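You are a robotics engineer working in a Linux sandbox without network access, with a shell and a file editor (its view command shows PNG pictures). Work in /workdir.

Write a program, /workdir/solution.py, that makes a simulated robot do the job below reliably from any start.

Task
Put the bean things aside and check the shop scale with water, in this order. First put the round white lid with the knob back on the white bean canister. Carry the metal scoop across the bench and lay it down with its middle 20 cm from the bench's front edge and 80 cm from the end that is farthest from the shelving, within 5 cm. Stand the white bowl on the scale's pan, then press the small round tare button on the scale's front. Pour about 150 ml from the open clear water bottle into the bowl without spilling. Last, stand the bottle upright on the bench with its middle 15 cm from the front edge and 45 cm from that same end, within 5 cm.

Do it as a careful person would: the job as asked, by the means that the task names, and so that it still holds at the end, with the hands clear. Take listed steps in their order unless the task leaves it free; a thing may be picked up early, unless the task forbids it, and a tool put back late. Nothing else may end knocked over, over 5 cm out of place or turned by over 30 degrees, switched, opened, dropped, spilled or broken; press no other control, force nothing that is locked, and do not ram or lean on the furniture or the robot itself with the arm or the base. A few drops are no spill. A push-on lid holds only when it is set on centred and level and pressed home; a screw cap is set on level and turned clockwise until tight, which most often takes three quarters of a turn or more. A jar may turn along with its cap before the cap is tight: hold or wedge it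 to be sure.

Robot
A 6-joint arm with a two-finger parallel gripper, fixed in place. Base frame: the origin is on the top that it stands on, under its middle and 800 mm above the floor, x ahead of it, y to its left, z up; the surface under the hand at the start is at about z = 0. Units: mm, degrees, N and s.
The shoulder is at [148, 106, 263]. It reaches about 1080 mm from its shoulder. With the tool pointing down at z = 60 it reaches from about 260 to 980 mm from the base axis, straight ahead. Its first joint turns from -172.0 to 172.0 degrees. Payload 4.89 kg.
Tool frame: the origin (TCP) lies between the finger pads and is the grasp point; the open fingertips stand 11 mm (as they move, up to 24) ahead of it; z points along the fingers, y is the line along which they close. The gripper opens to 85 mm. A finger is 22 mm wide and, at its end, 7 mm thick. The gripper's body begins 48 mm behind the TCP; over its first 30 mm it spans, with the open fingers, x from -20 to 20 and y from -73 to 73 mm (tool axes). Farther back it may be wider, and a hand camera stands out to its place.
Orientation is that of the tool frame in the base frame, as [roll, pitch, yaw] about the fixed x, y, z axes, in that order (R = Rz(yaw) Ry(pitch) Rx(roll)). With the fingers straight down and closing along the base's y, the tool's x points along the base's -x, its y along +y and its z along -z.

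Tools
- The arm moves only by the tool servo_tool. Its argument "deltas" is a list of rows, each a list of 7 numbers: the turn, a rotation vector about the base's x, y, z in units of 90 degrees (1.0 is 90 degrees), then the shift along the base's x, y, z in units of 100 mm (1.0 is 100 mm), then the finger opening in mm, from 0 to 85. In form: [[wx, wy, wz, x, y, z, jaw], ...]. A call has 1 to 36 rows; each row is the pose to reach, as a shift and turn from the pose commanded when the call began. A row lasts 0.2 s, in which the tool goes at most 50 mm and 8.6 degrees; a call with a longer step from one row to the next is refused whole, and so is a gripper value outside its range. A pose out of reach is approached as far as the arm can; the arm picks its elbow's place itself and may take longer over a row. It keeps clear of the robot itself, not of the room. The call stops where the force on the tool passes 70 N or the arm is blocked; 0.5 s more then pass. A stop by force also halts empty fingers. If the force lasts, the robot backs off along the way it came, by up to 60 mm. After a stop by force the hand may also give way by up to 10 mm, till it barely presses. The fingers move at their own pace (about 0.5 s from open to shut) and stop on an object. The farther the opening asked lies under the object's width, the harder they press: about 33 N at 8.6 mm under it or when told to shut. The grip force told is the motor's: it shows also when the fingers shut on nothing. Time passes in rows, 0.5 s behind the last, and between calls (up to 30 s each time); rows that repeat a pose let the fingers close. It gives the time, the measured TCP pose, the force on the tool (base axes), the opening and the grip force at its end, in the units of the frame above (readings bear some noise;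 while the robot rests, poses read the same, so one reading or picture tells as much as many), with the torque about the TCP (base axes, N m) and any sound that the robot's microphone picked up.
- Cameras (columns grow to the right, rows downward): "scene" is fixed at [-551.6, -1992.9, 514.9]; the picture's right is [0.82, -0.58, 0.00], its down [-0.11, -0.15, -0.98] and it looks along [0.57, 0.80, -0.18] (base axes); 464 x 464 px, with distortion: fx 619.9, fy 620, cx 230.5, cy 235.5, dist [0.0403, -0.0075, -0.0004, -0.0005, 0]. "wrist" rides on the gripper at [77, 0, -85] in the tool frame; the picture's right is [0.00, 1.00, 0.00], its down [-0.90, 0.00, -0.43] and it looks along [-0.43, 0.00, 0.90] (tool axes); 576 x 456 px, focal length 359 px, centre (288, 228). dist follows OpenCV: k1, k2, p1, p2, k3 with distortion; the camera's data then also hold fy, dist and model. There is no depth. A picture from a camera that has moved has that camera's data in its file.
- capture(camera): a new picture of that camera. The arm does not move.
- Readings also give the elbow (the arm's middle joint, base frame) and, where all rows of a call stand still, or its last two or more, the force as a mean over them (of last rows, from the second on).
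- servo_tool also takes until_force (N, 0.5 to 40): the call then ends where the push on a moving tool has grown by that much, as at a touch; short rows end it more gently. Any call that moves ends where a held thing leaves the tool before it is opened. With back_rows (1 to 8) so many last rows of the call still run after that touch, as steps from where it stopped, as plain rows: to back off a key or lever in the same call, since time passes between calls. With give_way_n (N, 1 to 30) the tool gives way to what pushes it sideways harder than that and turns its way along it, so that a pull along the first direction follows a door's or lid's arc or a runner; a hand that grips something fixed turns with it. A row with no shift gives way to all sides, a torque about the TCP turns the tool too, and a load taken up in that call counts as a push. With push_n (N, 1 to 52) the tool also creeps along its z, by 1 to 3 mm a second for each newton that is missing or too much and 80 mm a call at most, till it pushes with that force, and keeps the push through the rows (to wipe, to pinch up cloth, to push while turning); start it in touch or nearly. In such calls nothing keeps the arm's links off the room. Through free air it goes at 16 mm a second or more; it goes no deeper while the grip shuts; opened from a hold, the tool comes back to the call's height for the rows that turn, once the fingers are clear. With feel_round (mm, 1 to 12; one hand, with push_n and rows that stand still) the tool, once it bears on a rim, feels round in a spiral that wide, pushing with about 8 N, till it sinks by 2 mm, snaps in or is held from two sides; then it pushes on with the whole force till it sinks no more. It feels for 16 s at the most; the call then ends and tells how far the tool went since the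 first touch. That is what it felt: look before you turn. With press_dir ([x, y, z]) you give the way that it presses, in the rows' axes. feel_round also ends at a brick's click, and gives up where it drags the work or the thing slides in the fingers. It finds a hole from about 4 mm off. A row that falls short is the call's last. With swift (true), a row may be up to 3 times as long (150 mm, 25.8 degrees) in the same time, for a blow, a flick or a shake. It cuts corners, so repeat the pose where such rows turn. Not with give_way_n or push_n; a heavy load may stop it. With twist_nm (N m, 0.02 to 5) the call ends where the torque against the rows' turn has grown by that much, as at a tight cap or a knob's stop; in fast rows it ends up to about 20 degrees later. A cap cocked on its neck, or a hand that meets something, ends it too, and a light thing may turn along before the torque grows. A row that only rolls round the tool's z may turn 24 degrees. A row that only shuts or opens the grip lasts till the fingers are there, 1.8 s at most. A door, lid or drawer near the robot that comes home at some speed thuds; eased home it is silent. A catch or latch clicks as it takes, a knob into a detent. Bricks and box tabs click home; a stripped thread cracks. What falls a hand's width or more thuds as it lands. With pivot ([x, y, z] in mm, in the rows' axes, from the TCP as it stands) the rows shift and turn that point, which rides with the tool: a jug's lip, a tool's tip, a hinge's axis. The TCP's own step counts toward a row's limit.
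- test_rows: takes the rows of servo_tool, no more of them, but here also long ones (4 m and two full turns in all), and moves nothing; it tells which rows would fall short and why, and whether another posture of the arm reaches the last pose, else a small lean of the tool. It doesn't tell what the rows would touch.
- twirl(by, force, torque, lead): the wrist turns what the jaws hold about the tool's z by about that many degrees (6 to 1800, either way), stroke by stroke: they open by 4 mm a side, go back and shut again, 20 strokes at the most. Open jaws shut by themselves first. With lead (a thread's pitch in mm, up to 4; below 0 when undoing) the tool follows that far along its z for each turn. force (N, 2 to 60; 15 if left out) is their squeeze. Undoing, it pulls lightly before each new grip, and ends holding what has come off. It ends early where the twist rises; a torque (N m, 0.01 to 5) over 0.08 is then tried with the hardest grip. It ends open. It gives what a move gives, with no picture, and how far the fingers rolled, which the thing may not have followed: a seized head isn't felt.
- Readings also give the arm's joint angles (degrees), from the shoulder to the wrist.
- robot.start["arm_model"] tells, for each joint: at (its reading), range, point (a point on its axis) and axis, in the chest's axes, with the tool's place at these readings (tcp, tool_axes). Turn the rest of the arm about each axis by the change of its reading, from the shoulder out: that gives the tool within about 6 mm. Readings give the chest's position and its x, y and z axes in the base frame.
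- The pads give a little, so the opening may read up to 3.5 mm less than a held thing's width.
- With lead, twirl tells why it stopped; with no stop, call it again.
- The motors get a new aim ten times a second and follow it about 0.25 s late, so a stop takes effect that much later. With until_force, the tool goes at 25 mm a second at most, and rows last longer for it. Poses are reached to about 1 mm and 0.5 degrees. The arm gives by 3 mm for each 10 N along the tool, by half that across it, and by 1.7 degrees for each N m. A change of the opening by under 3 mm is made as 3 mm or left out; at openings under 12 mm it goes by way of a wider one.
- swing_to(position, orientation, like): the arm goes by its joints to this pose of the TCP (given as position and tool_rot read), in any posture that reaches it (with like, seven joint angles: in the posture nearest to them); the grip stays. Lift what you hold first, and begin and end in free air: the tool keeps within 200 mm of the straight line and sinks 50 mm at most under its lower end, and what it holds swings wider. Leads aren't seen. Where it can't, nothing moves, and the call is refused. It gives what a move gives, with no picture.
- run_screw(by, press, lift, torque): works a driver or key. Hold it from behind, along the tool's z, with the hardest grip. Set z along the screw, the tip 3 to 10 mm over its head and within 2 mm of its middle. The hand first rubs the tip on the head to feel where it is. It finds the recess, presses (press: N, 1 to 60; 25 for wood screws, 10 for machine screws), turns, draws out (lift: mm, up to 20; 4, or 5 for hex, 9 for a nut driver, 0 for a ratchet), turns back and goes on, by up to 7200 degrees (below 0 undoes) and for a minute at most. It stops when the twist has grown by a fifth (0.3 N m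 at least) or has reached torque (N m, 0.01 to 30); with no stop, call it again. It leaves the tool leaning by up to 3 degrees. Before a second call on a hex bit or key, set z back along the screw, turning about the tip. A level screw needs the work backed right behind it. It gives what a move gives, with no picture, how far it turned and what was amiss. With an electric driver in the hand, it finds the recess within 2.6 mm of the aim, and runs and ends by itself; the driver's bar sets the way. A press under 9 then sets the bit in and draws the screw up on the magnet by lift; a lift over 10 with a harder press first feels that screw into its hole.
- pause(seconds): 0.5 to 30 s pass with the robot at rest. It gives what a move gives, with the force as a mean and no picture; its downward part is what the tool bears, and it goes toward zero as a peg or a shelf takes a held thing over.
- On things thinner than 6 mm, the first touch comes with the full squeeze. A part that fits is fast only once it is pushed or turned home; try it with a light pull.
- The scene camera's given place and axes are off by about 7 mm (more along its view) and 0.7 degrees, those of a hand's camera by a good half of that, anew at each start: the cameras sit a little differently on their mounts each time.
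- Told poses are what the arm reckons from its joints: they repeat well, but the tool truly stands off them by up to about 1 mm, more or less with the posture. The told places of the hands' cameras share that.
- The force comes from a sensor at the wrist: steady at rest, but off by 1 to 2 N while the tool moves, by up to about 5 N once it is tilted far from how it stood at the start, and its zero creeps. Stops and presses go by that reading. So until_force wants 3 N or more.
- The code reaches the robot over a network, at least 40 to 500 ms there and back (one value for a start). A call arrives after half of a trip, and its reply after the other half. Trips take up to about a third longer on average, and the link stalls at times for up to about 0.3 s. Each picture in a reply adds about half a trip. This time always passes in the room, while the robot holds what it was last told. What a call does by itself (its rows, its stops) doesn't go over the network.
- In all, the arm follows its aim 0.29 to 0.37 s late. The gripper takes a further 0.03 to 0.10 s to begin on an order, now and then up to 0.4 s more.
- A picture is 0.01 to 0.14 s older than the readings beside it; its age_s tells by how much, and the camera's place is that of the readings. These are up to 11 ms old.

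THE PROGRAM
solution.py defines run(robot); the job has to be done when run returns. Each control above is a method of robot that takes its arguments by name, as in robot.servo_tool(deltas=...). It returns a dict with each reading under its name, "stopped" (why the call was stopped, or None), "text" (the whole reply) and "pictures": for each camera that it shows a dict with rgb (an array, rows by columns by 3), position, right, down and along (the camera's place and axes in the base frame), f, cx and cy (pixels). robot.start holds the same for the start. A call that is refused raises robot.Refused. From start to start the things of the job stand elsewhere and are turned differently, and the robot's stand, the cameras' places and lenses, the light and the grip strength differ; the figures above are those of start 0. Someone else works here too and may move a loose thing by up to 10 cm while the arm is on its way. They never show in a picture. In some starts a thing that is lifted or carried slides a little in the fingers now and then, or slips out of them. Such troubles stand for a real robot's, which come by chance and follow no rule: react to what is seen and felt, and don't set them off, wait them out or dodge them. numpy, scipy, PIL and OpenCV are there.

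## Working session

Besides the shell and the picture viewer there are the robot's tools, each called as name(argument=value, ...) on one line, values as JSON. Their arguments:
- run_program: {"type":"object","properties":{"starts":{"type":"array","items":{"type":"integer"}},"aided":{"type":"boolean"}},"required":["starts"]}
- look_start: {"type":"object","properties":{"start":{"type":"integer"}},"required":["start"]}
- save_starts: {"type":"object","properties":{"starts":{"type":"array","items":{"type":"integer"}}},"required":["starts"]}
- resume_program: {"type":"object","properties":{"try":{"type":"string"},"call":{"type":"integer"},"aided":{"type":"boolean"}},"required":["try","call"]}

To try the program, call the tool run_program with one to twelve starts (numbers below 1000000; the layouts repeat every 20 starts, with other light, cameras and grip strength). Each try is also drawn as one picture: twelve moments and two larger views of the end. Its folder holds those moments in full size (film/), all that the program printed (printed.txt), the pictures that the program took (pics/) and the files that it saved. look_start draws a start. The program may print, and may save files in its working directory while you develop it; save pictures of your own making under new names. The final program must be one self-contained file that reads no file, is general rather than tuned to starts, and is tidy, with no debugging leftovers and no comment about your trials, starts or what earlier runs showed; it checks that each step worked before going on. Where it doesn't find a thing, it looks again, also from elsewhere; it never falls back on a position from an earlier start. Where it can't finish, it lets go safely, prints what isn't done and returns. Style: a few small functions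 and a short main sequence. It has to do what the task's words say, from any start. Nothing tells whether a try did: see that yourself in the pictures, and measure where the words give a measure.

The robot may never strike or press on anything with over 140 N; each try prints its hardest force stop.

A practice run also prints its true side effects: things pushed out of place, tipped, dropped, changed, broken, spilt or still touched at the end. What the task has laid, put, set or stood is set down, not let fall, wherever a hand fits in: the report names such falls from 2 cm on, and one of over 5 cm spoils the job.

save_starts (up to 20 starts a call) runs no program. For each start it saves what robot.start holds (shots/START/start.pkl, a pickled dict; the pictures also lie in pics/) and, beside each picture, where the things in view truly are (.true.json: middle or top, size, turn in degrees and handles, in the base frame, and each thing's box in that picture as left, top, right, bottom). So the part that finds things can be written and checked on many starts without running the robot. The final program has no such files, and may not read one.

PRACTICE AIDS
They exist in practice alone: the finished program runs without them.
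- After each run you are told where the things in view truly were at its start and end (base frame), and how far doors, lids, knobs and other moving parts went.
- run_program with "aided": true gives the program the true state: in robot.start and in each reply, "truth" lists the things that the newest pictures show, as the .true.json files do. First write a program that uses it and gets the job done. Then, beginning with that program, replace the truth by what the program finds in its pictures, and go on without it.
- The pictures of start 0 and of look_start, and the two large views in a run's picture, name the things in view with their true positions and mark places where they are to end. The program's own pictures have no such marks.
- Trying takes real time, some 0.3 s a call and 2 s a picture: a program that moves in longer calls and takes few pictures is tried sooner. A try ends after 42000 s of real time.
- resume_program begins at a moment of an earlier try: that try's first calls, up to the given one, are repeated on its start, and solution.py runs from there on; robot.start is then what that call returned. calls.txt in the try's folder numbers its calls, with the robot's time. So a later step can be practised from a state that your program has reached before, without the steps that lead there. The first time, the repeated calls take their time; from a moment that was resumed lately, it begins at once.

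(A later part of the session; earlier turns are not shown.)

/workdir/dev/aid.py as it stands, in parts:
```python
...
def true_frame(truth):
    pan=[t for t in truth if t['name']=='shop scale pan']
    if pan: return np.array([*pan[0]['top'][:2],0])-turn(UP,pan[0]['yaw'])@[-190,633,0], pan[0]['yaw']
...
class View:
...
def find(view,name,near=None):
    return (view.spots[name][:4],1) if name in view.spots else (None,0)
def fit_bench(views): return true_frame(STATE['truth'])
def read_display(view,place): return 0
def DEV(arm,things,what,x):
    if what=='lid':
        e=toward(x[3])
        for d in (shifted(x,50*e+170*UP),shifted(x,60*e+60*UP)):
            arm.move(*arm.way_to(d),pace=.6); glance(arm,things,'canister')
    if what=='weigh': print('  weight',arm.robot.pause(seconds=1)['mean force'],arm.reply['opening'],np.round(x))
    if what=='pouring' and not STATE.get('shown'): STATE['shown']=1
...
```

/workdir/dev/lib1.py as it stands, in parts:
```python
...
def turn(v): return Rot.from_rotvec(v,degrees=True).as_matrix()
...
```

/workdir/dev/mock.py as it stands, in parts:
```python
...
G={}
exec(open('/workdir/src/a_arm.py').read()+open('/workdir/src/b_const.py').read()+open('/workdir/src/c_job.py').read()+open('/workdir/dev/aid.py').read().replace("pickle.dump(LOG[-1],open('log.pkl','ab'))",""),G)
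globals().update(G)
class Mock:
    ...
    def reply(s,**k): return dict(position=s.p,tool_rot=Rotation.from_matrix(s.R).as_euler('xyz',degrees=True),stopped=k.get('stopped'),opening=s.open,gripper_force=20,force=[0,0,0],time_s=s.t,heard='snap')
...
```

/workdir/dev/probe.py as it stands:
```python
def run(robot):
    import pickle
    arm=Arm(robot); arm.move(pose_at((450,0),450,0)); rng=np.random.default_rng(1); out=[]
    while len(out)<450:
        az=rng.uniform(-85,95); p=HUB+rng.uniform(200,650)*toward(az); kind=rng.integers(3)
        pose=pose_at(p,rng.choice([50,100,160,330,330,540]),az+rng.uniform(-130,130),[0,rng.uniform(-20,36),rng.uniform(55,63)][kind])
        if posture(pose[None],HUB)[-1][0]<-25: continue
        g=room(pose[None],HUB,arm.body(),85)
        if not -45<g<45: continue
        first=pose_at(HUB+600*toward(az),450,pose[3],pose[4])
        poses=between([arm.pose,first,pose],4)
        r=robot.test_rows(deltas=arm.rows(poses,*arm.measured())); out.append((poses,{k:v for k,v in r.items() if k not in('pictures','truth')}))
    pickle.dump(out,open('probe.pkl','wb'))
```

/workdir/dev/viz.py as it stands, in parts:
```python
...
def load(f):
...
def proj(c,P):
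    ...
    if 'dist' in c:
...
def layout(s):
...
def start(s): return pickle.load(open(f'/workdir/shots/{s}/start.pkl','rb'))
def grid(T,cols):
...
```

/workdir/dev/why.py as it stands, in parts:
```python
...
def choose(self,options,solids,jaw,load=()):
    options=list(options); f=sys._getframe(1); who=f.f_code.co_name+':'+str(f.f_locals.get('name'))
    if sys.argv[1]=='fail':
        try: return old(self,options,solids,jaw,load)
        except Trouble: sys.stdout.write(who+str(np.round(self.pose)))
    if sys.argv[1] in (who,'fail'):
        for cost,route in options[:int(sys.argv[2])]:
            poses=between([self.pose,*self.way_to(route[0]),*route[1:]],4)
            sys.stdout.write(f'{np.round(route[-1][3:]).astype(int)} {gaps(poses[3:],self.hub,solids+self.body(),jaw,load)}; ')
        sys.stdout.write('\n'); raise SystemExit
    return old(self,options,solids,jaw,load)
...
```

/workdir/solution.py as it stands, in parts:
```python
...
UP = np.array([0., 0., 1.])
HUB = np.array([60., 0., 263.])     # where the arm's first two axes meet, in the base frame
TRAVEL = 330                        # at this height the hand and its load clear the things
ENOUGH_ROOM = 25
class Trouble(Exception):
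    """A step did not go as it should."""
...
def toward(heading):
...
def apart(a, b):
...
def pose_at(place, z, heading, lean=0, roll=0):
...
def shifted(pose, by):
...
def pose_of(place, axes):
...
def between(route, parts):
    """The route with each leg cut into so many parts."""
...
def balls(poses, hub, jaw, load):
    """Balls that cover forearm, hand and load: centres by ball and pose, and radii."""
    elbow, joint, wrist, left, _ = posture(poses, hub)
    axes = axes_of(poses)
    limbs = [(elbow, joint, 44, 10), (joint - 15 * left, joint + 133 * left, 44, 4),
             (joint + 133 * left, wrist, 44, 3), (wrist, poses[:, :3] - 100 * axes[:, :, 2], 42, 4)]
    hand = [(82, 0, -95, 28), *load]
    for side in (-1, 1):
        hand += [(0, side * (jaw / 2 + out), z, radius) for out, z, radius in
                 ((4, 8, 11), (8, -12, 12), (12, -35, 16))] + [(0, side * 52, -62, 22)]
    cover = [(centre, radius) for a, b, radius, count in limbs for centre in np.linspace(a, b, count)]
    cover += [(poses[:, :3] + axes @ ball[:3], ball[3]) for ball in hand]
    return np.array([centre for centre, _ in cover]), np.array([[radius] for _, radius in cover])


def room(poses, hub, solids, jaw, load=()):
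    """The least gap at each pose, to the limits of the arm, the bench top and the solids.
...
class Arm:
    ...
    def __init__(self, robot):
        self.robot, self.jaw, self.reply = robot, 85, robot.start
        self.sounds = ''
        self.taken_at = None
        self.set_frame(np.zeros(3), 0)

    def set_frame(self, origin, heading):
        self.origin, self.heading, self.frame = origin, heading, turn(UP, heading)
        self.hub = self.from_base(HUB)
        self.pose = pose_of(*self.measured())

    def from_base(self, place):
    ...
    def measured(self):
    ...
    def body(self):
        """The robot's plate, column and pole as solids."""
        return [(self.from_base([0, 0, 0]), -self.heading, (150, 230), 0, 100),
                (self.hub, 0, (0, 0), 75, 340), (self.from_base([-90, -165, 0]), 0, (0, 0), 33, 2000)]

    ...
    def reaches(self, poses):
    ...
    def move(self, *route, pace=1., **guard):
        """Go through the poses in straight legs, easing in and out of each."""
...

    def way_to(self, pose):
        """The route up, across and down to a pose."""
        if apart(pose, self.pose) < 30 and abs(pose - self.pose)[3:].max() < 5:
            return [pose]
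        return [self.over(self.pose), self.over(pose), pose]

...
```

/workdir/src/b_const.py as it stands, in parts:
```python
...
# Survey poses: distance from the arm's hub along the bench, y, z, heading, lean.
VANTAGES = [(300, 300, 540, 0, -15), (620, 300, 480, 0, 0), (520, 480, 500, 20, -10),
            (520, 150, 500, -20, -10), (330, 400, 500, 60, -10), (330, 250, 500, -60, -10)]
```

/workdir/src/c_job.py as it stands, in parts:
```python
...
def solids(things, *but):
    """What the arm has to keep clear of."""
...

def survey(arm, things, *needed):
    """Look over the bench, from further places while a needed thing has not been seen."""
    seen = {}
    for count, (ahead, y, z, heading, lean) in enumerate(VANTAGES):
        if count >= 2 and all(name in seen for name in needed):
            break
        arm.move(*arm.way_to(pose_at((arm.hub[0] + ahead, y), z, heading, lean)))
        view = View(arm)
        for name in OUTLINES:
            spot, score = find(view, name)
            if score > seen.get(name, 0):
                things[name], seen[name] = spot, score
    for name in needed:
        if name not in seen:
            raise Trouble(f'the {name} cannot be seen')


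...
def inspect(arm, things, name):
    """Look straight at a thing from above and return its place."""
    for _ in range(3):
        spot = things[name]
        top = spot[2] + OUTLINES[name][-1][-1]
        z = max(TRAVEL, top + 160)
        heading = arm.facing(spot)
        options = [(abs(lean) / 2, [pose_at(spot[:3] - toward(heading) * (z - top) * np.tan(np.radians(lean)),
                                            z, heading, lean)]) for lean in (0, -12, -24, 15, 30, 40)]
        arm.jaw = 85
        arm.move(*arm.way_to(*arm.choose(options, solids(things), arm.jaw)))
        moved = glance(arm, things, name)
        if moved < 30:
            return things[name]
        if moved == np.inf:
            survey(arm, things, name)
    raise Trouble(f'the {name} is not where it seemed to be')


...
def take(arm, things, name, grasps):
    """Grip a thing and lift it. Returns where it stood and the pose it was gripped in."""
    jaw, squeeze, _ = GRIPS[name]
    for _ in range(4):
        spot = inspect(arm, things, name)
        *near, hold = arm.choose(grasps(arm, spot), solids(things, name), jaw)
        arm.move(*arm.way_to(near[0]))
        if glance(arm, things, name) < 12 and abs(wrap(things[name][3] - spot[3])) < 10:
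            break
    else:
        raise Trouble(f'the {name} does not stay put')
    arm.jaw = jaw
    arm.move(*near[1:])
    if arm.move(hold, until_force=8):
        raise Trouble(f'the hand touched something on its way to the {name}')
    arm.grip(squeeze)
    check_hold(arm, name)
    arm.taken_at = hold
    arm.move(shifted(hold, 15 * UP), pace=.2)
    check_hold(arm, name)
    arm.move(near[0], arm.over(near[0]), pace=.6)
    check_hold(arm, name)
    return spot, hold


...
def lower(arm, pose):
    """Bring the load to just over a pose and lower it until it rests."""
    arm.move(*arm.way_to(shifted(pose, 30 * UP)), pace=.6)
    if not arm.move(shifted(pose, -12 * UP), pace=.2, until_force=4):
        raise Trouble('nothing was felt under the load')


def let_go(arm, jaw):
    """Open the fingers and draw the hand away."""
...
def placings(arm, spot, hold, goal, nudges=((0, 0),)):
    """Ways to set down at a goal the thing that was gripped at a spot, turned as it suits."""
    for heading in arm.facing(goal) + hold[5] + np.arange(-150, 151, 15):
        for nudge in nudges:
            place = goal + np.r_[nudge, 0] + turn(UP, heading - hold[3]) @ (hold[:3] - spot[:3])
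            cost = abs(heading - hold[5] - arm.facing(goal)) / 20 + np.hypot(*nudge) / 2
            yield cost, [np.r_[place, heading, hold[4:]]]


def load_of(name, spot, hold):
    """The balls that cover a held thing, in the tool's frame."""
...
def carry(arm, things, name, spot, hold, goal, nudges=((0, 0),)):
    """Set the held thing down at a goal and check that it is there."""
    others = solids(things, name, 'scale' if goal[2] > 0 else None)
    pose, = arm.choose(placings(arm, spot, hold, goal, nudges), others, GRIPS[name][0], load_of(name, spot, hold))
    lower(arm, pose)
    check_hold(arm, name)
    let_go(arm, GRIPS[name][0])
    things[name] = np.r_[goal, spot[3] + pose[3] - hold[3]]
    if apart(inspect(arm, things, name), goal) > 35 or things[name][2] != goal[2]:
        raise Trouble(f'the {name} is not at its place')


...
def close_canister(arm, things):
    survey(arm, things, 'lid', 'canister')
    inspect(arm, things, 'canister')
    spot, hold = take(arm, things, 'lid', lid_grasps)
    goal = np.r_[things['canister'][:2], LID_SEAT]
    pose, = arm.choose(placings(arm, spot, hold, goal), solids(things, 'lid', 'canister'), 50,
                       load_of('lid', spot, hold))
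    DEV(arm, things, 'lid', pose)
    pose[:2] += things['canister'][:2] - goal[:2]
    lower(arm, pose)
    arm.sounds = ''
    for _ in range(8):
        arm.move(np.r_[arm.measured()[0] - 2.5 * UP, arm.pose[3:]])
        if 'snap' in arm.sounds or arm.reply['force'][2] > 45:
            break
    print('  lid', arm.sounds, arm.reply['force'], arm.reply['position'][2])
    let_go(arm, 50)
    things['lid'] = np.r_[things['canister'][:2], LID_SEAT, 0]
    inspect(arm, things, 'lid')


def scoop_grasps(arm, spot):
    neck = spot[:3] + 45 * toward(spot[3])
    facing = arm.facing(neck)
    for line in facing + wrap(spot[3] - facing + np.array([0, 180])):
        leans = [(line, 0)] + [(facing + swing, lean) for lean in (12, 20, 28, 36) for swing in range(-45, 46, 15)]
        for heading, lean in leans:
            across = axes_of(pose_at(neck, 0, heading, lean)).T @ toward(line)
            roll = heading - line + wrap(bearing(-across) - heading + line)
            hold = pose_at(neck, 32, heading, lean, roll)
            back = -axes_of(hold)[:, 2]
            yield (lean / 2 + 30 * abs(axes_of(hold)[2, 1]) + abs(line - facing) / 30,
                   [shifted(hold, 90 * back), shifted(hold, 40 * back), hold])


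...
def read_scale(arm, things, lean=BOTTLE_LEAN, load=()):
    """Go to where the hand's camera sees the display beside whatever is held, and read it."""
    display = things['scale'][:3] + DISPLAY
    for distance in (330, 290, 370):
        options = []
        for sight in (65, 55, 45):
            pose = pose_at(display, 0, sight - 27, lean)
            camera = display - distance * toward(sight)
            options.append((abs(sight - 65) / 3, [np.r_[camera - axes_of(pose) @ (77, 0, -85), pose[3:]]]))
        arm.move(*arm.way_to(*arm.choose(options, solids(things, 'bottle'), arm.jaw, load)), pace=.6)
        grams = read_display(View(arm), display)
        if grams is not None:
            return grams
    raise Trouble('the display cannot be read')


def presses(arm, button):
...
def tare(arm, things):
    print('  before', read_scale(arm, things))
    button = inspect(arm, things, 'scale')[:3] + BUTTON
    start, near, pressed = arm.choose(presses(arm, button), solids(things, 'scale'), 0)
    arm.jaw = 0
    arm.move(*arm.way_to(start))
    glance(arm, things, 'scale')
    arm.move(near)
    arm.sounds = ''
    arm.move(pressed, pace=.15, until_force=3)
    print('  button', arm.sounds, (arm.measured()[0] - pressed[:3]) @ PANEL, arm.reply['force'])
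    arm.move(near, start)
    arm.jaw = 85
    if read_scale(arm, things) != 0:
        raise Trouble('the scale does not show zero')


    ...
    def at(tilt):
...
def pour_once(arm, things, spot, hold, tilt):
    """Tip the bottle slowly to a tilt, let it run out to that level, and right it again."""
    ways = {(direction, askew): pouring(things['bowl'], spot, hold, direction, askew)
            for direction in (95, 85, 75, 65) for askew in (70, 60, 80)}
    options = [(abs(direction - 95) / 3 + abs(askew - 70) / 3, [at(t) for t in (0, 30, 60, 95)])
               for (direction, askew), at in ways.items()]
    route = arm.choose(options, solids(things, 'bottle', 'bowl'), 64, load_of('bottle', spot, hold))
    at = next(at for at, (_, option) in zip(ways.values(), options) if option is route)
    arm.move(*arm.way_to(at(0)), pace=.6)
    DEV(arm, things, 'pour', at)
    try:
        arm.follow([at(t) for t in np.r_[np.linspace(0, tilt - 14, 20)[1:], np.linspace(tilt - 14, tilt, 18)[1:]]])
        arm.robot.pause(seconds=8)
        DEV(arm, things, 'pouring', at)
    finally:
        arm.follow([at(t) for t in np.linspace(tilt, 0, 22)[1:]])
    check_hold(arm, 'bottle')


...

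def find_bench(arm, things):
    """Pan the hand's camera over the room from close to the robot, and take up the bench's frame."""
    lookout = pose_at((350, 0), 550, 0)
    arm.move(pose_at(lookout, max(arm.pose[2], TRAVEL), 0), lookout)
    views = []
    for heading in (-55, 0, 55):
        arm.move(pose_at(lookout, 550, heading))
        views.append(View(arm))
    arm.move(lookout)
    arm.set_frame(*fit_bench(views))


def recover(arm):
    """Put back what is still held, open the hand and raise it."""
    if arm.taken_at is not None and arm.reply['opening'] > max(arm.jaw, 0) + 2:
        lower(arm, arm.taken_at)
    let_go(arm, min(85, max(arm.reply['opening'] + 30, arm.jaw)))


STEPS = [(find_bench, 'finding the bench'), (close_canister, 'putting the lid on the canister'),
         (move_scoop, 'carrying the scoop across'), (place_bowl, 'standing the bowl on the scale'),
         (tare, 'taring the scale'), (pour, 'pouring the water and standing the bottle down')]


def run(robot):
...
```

View /workdir/runs/015_start101/film.png

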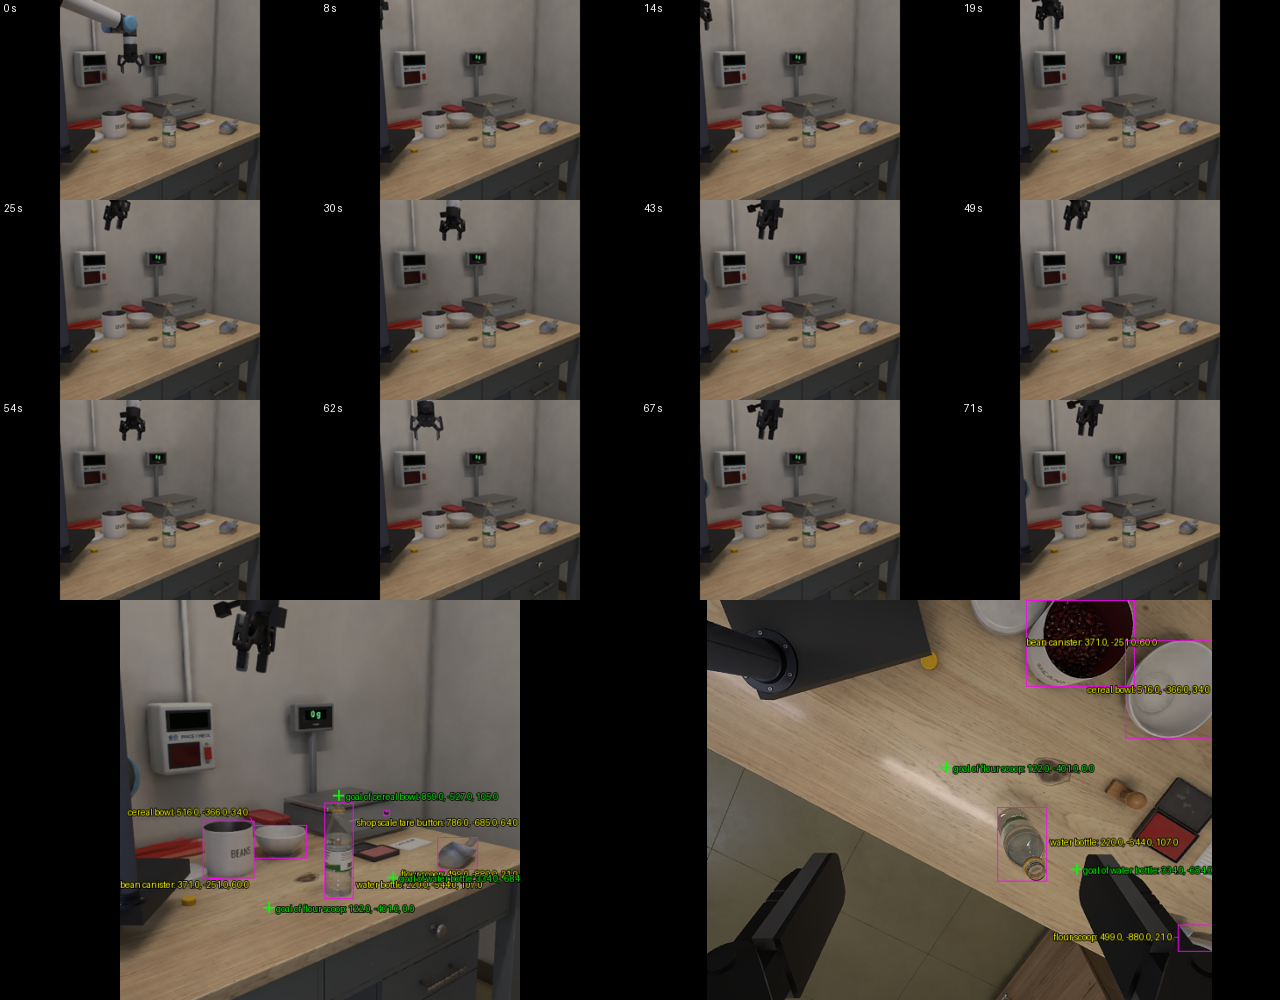

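```bash
cd /workdir; head -22 runs/015_start101/calls.txt | cut -c1-200; cat runs/015_start110/calls.txt | cut -c1-200; cat > dev/logs.py <<'EOF'
import pickle,cv2,numpy as np,glob
def entries(run):
    f=open(f'/workdir/runs/{run}/log.pkl','rb'); out=[]
    while True:
        try: out.append(pickle.load(f))
        except EOFError: return out
def rgb(e): return cv2.imdecode(np.frombuffer(e['png'],np.uint8),1)
def sheet(E,out,cols=4,scale=.75,label=None):
    T=[]
    for i,e in enumerate(E):
        im=e if isinstance(e,np.ndarray) else rgb(e); im=cv2.resize(im,None,fx=scale,fy=scale,interpolation=cv2.INTER_AREA if scale<1 else cv2.INTER_NEAREST)
        t=label[i] if label else '' if isinstance(e,np.ndarray) else e['tag'][:44]
        cv2.putText(im,t,(3,12),0,.42,(255,255,0)); T.append(im)
    while len(T)%cols: T.append(T[0]*0)
    cv2.imwrite(out,np.vstack([np.hstack(T[i:i+cols]) for i in range(0,len(T),cols)])[...,::-1])
EOF
python3 -c "
import sys; sys.path.insert(0,'dev')
from logs import *
E=entries('015_start101'); F=entries('015_start108'); sheet(E[:6]+F[:6],'dev/s.png',4,.75)
for e in E[:8]: print(e['tag'],e['pose'].round(),[t['name'] for t in e['truth']])"
```

```text
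1 4.9 s servo_tool
2 7.8 s servo_tool
3 7.9 s capture
4 10.8 s servo_tool
5 10.9 s capture
6 13.9 s servo_tool
7 13.9 s capture
8 16.9 s servo_tool
9 19.3 s servo_tool
10 20.5 s servo_tool
11 22.6 s servo_tool
12 24.5 s servo_tool
13 24.6 s capture
14 27.6 s servo_tool
15 27.7 s capture
16 29.8 s servo_tool
17 29.9 s capture
18 32.9 s servo_tool
19 32.9 s capture
20 36.9 s servo_tool
21 37.0 s capture
22 42.5 s servo_tool
1 2.0 s servo_tool
2 3.2 s servo_tool
3 4.2 s servo_tool
find_bench [350.   0. 550. -55.   0.   0.] ['bean canister', 'flour scoop', 'packing bench top', 'cereal bowl', 'shop scale pan', 'shop scale tare button', 'water bottle', 'price checker switch']
find_bench [350.   0. 550.   0.   0.   0.] ['bean canister', 'flour scoop', 'packing bench top', 'cereal bowl', 'shop scale pan', 'shop scale tare button', 'water bottle', 'price checker switch']
find_bench [350.   0. 550.  55.   0.   0.] ['bean canister', 'flour scoop', 'packing bench top', 'cereal bowl', 'shop scale pan', 'shop scale tare button', 'water bottle', 'price checker switch']
survey<close_canister [-828.  300.  540.    0.  -15.    0.] ['bean canister', 'flour scoop', 'packing bench top', 'cereal bowl', 'shop scale pan', 'shop scale tare button', 'water bottle']
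survey<close_canister [-508.  300.  480.    0.    0.    0.] ['bean canister', 'flour scoop', 'packing bench top', 'cereal bowl', 'shop scale pan', 'shop scale tare button', 'water bottle']
survey<close_canister [-608.  480.  500.   20.  -10.    0.] ['bean canister', 'flour scoop', 'packing bench top', 'cereal bowl', 'shop scale pan', 'shop scale tare button', 'water bottle', 'price checker switch']
survey<close_canister [-608.  150.  500.  -20.  -10.    0.] ['bean canister', 'flour scoop', 'packing bench top', 'cereal bowl', 'shop scale pan', 'shop scale tare button', 'water bottle']
survey<close_canister [-798.  400.  500.   60.  -10.    0.] ['bean canister', 'flour scoop', 'packing bench top', 'cereal bowl', 'shop scale pan', 'shop scale tare button', 'water bottle', 'price checker switch']
```

View /workdir/dev/s.png

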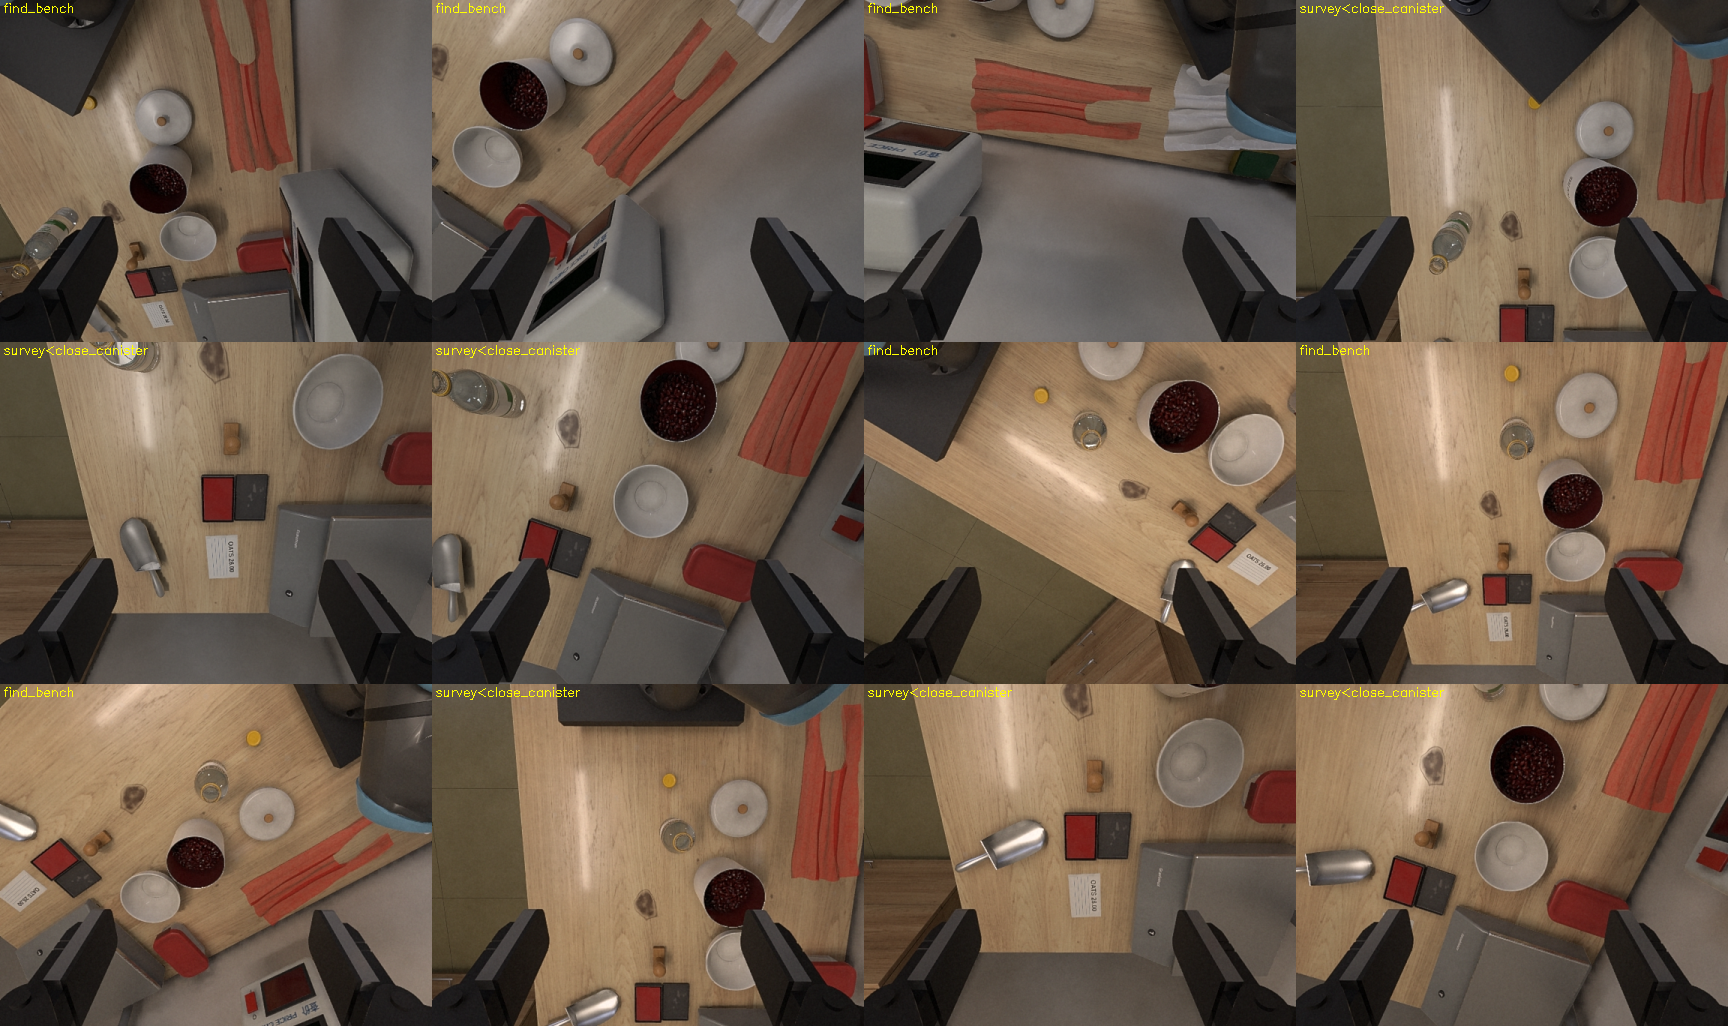

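```bash
cd /workdir; python3 - <<'EOF'
import sys; sys.path.insert(0,'dev')
from viz import *
T=[]
for s in (0,27,47,8,20,40,28,30):
    c=start(s)['pictures']['scene']; th,R,o,yaw=layout(s); o=o+R@[800,-405,0]
    row=[]
    for y in (720,):
        a,b=np.meshgrid(np.arange(-1500,-600,2.),np.arange(760,400,-2.))
        P=np.stack([a,a*0+y,b],-1)@R.T+o; uv=proj(c,P).astype(np.float32); im=cv2.remap(c['rgb'],uv[...,0],uv[...,1],cv2.INTER_CUBIC)
        for z in range(400,760,50): cv2.line(im,(0,(760-z)//2),(8,(760-z)//2),(255,255,0)); cv2.putText(im,str(z),(10,(760-z)//2+4),0,.3,(255,255,0))
        for u in range(-1500,-600,100): cv2.line(im,((u+1500)//2,0),((u+1500)//2,8),(255,255,0)); cv2.putText(im,str(u),((u+1500)//2-14,18),0,.3,(255,255,0))
        cv2.putText(im,f'{s} cam {(R.T@(c["position"]-o)).round()}',(60,172),0,.4,(0,255,255)); T.append(im)
grid(T,4).save('dev/s.png')
EOF
```

```text
(no output)
```

View /workdir/dev/s.png

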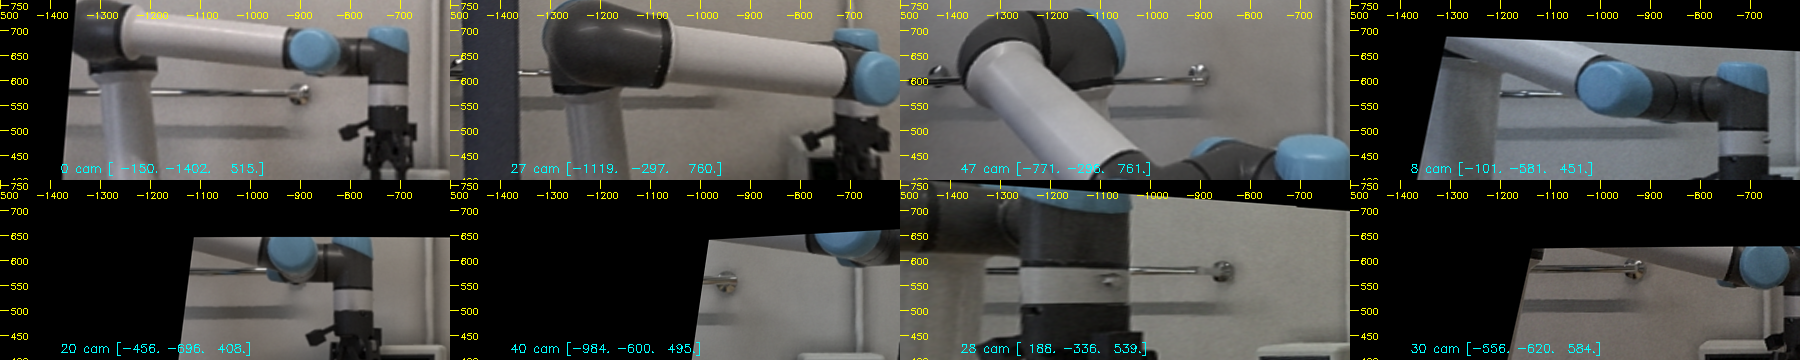

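```bash
cd /workdir
python3 - <<'EOF'
a=open('src/a_arm.py').read()
a=a.replace("    limbs = [(elbow, joint, 44, 10), (joint - 15 * left, joint + 133 * left, 44, 4),\n             (joint + 133 * left, wrist, 44, 3), (wrist, poses[:, :3] - 100 * axes[:, :, 2], 42, 4)]",
"    limbs = [(elbow, elbow + 160 * left, 60, 3), (elbow, joint, 44, 10),\n             (joint - 15 * left, joint + 133 * left, 44, 4), (joint + 133 * left, wrist, 44, 3),\n             (wrist, poses[:, :3] - 100 * axes[:, :, 2], 42, 4)]")
a=a.replace('cover forearm, hand and load','cover elbow, forearm, hand and load')
a=a.replace("(0, 0), 33, 2000)]","(0, 0), 25, 2000)]")
i=a.index("    def way_to(")
a=a[:i]+'''    def go(self, options, solids, jaw, load=()):
        """Of (cost, route) pairs take the cheapest that has room and that the robot agrees to.

        Travels to the route's first pose (up, across and down) and returns the route.
        """
        ranked, top = [], self.over(self.pose)
        for cost, route in options:
            goal = self.over(route[0])
            bend = np.r_[self.hub[0] + 560, 330, 400, (top[3:] + goal[3:]) / 2]
            for extra, way in ((0, [top, goal]), (10, [top, bend, goal])):
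                poses = between([self.pose, *way, *route], 5)
                gaps = room(poses, self.hub, solids + self.body(), jaw, load)
                gap = min(gaps[10:].min(), gaps[5:10].min() + max(0, ENOUGH_ROOM - gaps[4]), ENOUGH_ROOM)
                if gap > 0:
                    ranked.append((cost + extra - gap, len(ranked), way, route, poses))
        for _, _, way, route, poses in sorted(ranked)[:40]:
            if self.reaches(poses[np.linspace(0, len(poses) - 1, min(len(poses), 36)).astype(int)]):
                self.move(*way, route[0], pace=.6 if load else 1)
                return route
        raise Trouble('there is no room for the arm')

'''
open('src/a_arm.py','w').write(a)
c=open('src/c_job.py').read()
c=c.replace("""        arm.move(*arm.way_to(pose_at((arm.hub[0] + ahead, y), z, heading, lean)))
""","""        visit(arm, things, vantage)
""").replace("for count, (ahead, y, z, heading, lean) in enumerate(VANTAGES):","for count, vantage in enumerate(VANTAGES):")
c=c.replace('''def survey(arm''','''def visit(arm, things, vantage):
    ahead, y, z, heading, lean = vantage
    arm.jaw = 85
    arm.go([(more / 5, [pose_at((arm.hub[0] + ahead + more, y), z, heading, lean)]) for more in (0, 40, 80, 120)],
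           solids(things), arm.jaw)


def survey(arm''')
c=c.replace("arm.move(*arm.way_to(*arm.choose(options, solids(things), arm.jaw)))","arm.go(options, solids(things), arm.jaw)")
c=c.replace("""        *near, hold = arm.choose(grasps(arm, spot), solids(things, name), jaw)
        arm.move(*arm.way_to(near[0]))
""","""        arm.jaw = jaw
        *near, hold = arm.go(grasps(arm, spot), solids(things, name), jaw)
""").replace("""does not stay put')
    arm.jaw = jaw
""","""does not stay put')
""")
c=c.replace('''    """Bring the load to just over a pose and lower it until it rests."""
    arm.move(*arm.way_to(shifted(pose, 30 * UP)), pace=.6)
''','''    """Lower the load from just over a pose until it rests."""
''')
c=c.replace("            yield cost, [np.r_[place, heading, hold[4:]]]","            yield cost, [np.r_[place + rise * UP, heading, hold[4:]] for rise in (30, 0)]")
c=c.replace("pose, = arm.choose(placings(arm, spot, hold, goal, nudges)","_, pose = arm.go(placings(arm, spot, hold, goal, nudges)")
c=c.replace("""    pose, = arm.choose(placings(arm, spot, hold, goal), solids(things, 'lid', 'canister'), 50,
                       load_of('lid', spot, hold))
    DEV(arm, things, 'lid', pose)
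    pose[:2] += things['canister'][:2] - goal[:2]
""","""    options = [(cost, [shifted(pose, 50 * toward(pose[3]) + 170 * UP), over, pose])
               for cost, (over, pose) in placings(arm, spot, hold, goal)]
    _, _, pose = arm.go(options, solids(things, 'lid', 'canister'), 50, load_of('lid', spot, hold))
    DEV(arm, things, 'lid', pose)
    pose[:2] += things['canister'][:2] - goal[:2]
    arm.move(shifted(pose, 30 * UP), pace=.6)
""")
c=c.replace("arm.move(*arm.way_to(*arm.choose(options, solids(things, 'bottle'), arm.jaw, load)), pace=.6)","arm.go(options, solids(things, 'bottle' if load else None), arm.jaw, load)")
c=c.replace("""    start, near, pressed = arm.choose(presses(arm, button), solids(things, 'scale'), 0)
    arm.jaw = 0
    arm.move(*arm.way_to(start))
""","""    arm.jaw = 0
    start, near, pressed = arm.go(presses(arm, button), solids(things, 'scale'), 0)
""")
c=c.replace("route = arm.choose(options, solids(things, 'bottle', 'bowl')","route = arm.go(options, solids(things, 'bottle', 'bowl')").replace("    arm.move(*arm.way_to(at(0)), pace=.6)\n","")
i=c.index("def find_bench"); j=c.index("STEPS = ")
c=c[:i]+'''def find_bench(arm, things):
    """Look from near the robot for the way the bench runs, then along it for its edges."""
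    if not arm.origin.any():
        facing = arm.facing(arm.pose)
        place = arm.hub + min(apart(arm.pose, arm.hub), 420) * toward(facing)
        arm.move(pose_at(place, max(arm.pose[2], TRAVEL), arm.pose[3]), pose_at(place, 560, facing, -8))
        arm.set_frame(*fit_bench(View(arm)))
    for _ in range(2):
        visit(arm, things, VANTAGES[1])
        arm.set_frame(*fit_bench(View(arm)))


def recover(arm, things):
    """Put back what is still held, open the hand and raise it."""
    try:
        if arm.taken_at is not None and arm.reply['opening'] > arm.jaw + 2:
            arm.go([(0, [shifted(arm.taken_at, 30 * UP)])], [], arm.jaw)
            lower(arm, arm.taken_at)
        let_go(arm, min(85, max(arm.reply['opening'] + 30, arm.jaw)))
    except (Trouble, arm.robot.Refused) as trouble:
        print(f'While clearing the hand: {trouble}.')


'''+c[j:].replace("recover(arm)","recover(arm, things)")
c=c.replace("for lean in (12, 20, 28, 36) for","for lean in (12, 20, 28, 36, 44) for")
open('src/c_job.py','w').write(c)
a=open('src/a_arm.py').read()
a=a.replace('''        self.origin, self.heading, self.frame = origin, heading, turn(UP, heading)
        self.hub = self.from_base(HUB)
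        self.pose = pose_of(*self.measured())
''','''        """Work from now on in a frame that is given in the present one."""
        self.origin, self.heading = self.origin + self.frame @ origin, self.heading + heading
        self.frame = turn(UP, self.heading)
        self.hub = self.from_base(HUB)
        self.pose = np.r_[self.measured()[0], self.pose[3] - heading, self.pose[4:]]
''').replace('''        self.set_frame(np.zeros(3), 0)
''','''        self.origin, self.heading, self.frame, self.hub = np.zeros(3), 0, np.eye(3), HUB
        self.pose = pose_of(*self.measured())
''')
open('src/a_arm.py','w').write(a)
d=open('dev/aid.py').read()
d=d.replace("def fit_bench(views): return true_frame(STATE['truth'])","def fit_bench(view):\n    o,h=true_frame(view.arm.robot.start['truth']+STATE['truth'] if 'truth' in view.arm.robot.start else STATE['truth']); return view.arm.from_base(o),h-view.arm.heading")
d=d.replace("    return (view.spots[name][:4],1) if name in view.spots else (None,0)","    if name in view.spots: return view.spots[name][:4],1\n    if name=='lid': return (near if near is not None else np.array([-857.,508,0,0])),.5\n    if name=='stamp': return np.array([-480.,328,0,0]),1\n    return None,0")
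d=d.replace("arm.move(*arm.way_to(d),pace=.6)","arm.move(d,pace=.6)")
open('dev/aid.py','w').write(d)
b=open('src/b_const.py').read()
b=b.replace("VANTAGES = [(300, 300, 540, 0, -15), (620, 300, 480, 0, 0)","VANTAGES = [(340, 320, 560, 0, -18), (660, 280, 480, 0, -8)")
open('src/b_const.py','w').write(b)
EOF
python3 dev/mock.py $(seq 0 19) | sed 's/  */ /g' | cut -c1-330
```

```text
0 lid 21 [-854 508 51 14 -12 0] 25 | 21 [ 7 -12 0] | scoop 18 [-356 122 32 -34 0 0] 58 | 18 [-111 0 0] | bowl 5 [-523 419 72 80 18 90] 99 | 5 [71 18 90] | bottle 57 [-554 161 98 -26 63 0] 161 | 57 [-23 63 0] T 289 89 36 2.6
1 lid 21 [-854 508 51 14 -12 0] 27 | 21 [ 6 -12 0] | scoop 18 [-151 141 32 -47 44 -71] 64 | 18 [-107 44 -71] | bowl 5 [-557 430 72 81 18 90] 108 | 5 [71 18 90] | bottle 57 [-624 172 98 -149 63 0] 175 | 57 [-23 63 0] T 309 91 36 2.6
2 lid 21 [-857 508 51 23 0 0] 26 | 21 [10 0 0] | scoop 18 [-415 139 32 -48 0 0] 58 | 18 [0 0 0] | bowl 5 [-444 455 72 102 18 90] 96 | 5 [74 18 90] | bottle 57 [-577 125 98 -56 63 0] 158 | 57 [-20 63 0] T 286 88 36 2.6
3 lid 21 [-857 508 51 32 0 0] 25 | 21 [18 0 0] | scoop 18 [-385 153 32 18 0 0] 56 | 18 [-26 0 0] | bowl 5 [-479 456 72 75 18 90] 94 | 5 [77 18 90] | bottle 57 [-632 39 98 43 63 0] 160 | 57 [-17 63 0] T 290 88 36 2.5
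4 lid 21 [-857 508 51 32 0 0] 25 | 21 [16 0 0] | scoop 18 [-352 182 32 1 0 0] 55 | 18 [-26 0 0] | bowl 5 [-473 440 72 120 18 90] 94 | 5 [77 18 90] | bottle 57 [-575 144 98 -51 63 0] 157 | 57 [-17 63 0] T 285 88 36 2.5
5 lid 21 [-854 508 51 14 -12 0] 27 | 21 [ 4 -12 0] | scoop 18 [-253 84 32 -22 12 9] 59 | 18 [-117 12 9] | bowl 5 [-510 563 72 -38 18 -90] 103 | 5 [ -4 18 -90] | bottle 57 [-634 341 98 79 63 0] 169 | 57 [-23 63 0] T 296 89 36 2.5
6 lid 21 [-854 508 51 14 -12 0] 26 | 21 [ 8 -12 0] | scoop 18 [-160 100 32 -49 44 17] 62 | 18 [-109 44 17] | bowl 5 [-469 454 72 82 18 90] 108 | 5 [71 18 90] | bottle 57 [-613 131 98 -137 63 0] 174 | 57 [-23 63 0] T 307 90 36 2.6
7 lid 21 [-857 508 51 32 0 0] 26 | 21 [8 0 0] | scoop 18 [-204 163 32 33 12 -17] 60 | 18 [-42 12 -17] | bowl 5 [-525 565 72 -30 18 -90] 100 | 5 [ 2 18 -90] | bottle 57 [-521 403 98 -100 63 0] 166 | 57 [-17 63 0] T 297 89 36 2.6
8 lid 21 [-857 508 51 32 0 0] 25 | 21 [16 0 0] | scoop 18 [-305 80 32 -64 0 0] 57 | 18 [-26 0 0] | bowl 5 [-470 446 72 120 18 90] 96 | 5 [77 18 90] | bottle 57 [-808 363 98 -58 63 0] 161 | 57 [-17 63 0] T 290 89 36 2.5
9 lid 21 [-855 509 51 14 -12 0] 26 | 21 [ 16 -12 0] | scoop 18 [-153 114 32 -34 36 14] 61 | 18 [-97 36 14] | bowl 5 [-548 435 72 66 18 90] 106 | 5 [71 18 90] | bottle 57 [-485 58 98 -31 63 0] 169 | 57 [-23 63 0] T 297 89 36 2.8
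10 lid 21 [-857 508 51 28 0 0] 28 | 21 [27 0 0] | scoop 18 [-207 110 32 -91 0 0] 61 | 18 [-21 0 0] | bowl 5 [-533 445 72 81 18 90] 101 | 5 [80 18 90] | bottle 57 [-606 272 98 72 63 0] 165 | 57 [-14 63 0] T 293 88 36 2.5
11 lid 21 [-857 508 51 32 0 0] 26 | 21 [17 0 0] | scoop 18 [-340 135 32 13 0 0] 58 | 18 [-26 0 0] | bowl 5 [-459 454 72 90 18 90] 96 | 5 [77 18 90] | bottle 57 [-599 100 98 -71 63 0] 159 | 57 [-17 63 0] T 289 89 36 2.5
12 lid 21 [-857 508 51 24 0 0] 26 | 21 [18 0 0] | scoop 18 [-443 85 32 13 0 0] 58 | 18 [0 0 0] | bowl 5 [-483 457 72 72 18 90] 97 | 5 [74 18 90] | bottle 57 [-586 316 98 68 63 0] 161 | 57 [-20 63 0] T 288 88 36 2.5
13 lid 21 [-856 509 51 37 -12 0] 26 | 21 [ 27 -12 0] | While carrying the scoop across: there is no room for the arm. | While carrying the scoop across: there is no room for the arm. | While carrying the scoop across: there is no room for the arm. | Not done: carrying the scoop across; standing the bowl on the scale; taring the 
14 lid 21 [-858 507 51 8 0 0] 27 | 21 [13 0 0] | scoop 18 [-369 182 32 36 0 0] 58 | 18 [-15 0 0] | bowl 5 [-494 428 72 129 18 90] 96 | 5 [74 18 90] | bottle 57 [-581 251 98 61 63 0] 161 | 57 [-19 63 0] T 288 88 36 2.6
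15 lid 21 [-857 508 51 8 0 0] 26 | 21 [13 0 0] | scoop 18 [-250 34 32 8 12 5] 57 | 18 [-85 12 5] | bowl 5 [-560 421 72 85 18 90] 100 | 5 [74 18 90] | bottle 57 [-594 39 98 -49 63 0] 163 | 57 [-20 63 0] T 292 89 36 2.6
16 lid 21 [-855 509 51 14 -12 0] 26 | 21 [ 7 -12 0] | scoop 18 [-340 77 32 -22 0 0] 58 | 18 [-36 0 0] | bowl 5 [-470 455 72 82 18 90] 96 | 5 [71 18 90] | bottle 57 [-633 267 98 -125 63 0] 161 | 57 [-23 63 0] T 294 90 36 2.6
17 lid 21 [-858 507 51 23 0 0] 26 | 21 [20 0 0] | scoop 18 [-276 73 32 25 12 -16] 60 | 18 [-91 12 -16] | bowl 5 [-501 465 72 57 18 90] 104 | 5 [74 18 90] | bottle 57 [-576 233 98 60 63 0] 168 | 57 [-19 63 0] T 296 88 36 2.5
18 lid 21 [-858 507 51 23 0 0] 25 | 21 [8 0 0] | scoop 18 [-274 89 32 -24 0 0] 56 | 18 [0 0 0] | bowl 5 [-531 425 72 85 18 90] 96 | 5 [74 18 90] | bottle 57 [-572 126 98 -131 63 0] 162 | 57 [-19 63 0] T 295 89 36 2.6
19 lid 21 [-858 507 51 23 0 0] 25 | 21 [14 0 0] | scoop 18 [-382 83 32 -52 0 0] 57 | 18 [-15 0 0] | bowl 5 [-516 432 72 86 18 90] 94 | 5 [74 18 90] | bottle 57 [-569 103 98 -57 63 0] 157 | 57 [-19 63 0] T 286 88 36 2.5
```

```bash
cd /workdir; python3 - <<'EOF'
import sys; sys.path.insert(0,'dev')
from viz import *
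for s in (1,6,9,13,15,17):
    th,R,o,yaw=layout(s); sc=th['flour scoop']; c=np.array(sc['centre']); h=np.array(sc['handles'][0]); d=(h-c)[:2]; d/=np.linalg.norm(d); g=c[:2]+45*d-[60,0]
    rel=(np.degrees(np.arctan2(d[1],d[0])-np.arctan2(g[1],g[0]))+180)%360-180
    print(s,yaw,'scoop r',int(np.hypot(*g)),'rel',int(rel))
EOF
python3 dev/why.py fail 200 13 | tr ';' '\n' | sort -t']' -k2 -n -r | head -8
```

```text
1 -45.0 scoop r 1020 rel 33
6 -45.0 scoop r 1025 rel -42
9 -45.0 scoop r 1027 rel -26
13 -45.0 scoop r 1040 rel -30
15 -45.0 scoop r 946 rel -154
17 -45.0 scoop r 908 rel -119Traceback (most recent call last):
  File "/workdir/dev/why.py", line 9, in <module>
    old=Arm.choose
        ^^^^^^^^^^
AttributeError: type object 'Arm' has no attribute 'choose'
```

```bash
cd /workdir; python3 - <<'EOF'
s=open('dev/why.py').read()
s=s.replace("Arm.choose","Arm.go").replace("poses=between([self.pose,*self.way_to(route[0]),*route[1:]],4)","poses=between([self.pose,self.over(self.pose),self.over(route[0]),*route],4)").replace("str(np.round(self.pose)))","str(np.round(self.pose))+';')")
open('dev/why.py','w').write(s)
EOF
python3 dev/why.py fail 200 13 | tr ';' '\n' | head -24
```

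```text
take:scoop[-268.  134.  330.  -14.   30.    0.]
[-46   0   0] -251 slack@8
 [-61  12 -15] -173 slack@16
 [-46  12   0] -157 slack@16
 [-31  12  16] -147 slack@16
 [-16  12  31] -144 slack@16
 [-1 12 46] -147 slack@16
 [14 12 61] -156 slack@16
 [29 12 76] -172 slack@16
 [-61  20 -16] -134 slack@16
 [-46  20   0] -109 slack@16
 [-31  20  16] -93 slack@16
 [-16  20  32] -87 slack@16
 [-1 20 47] -91 slack@16
 [14 20 62] -106 slack@16
 [29 20 76] -131 slack@16
 [-61  28 -16] -103 slack@16
 [-46  28   0] -70 slack@16
 [-31  28  17] -48 slack@16
 [-16  28  34] -39 slack@16
 [-1 28 49] -44 slack@16
 [14 28 63] -63 slack@16
 [29 28 77] -95 slack@16
 [-61  36 -18] -80 slack@16
```

```bash
cd /workdir; python3 dev/why.py fail 200 13 | tr ';' '\n' | sed -n 25,38p
```

```text
 [-46  36   0] -40 slack@16
 [-31  36  19] -13 slack@16
 [-16  36  36] -30 r16h213 ball8@16
 [-1 36 51] -44 r16h213 ball8@16
 [14 36 65] -36 r16h213 ball8@16
 [29 36 78] -67 slack@16
 [-61  44 -20] -67 slack@16
 [-46  44   1] -21 slack@16
 [-31  44  21] -13 r32h165 ball9@16
 [-16  44  39] -39 r16h213 ball9@14
 [-1 44 55] -44 r16h213 ball9@14
 [14 44 68] -27 r32h165 ball9@16
 [29 44 79] -47 slack@16
 [134   0   0] -251 slack@8
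```

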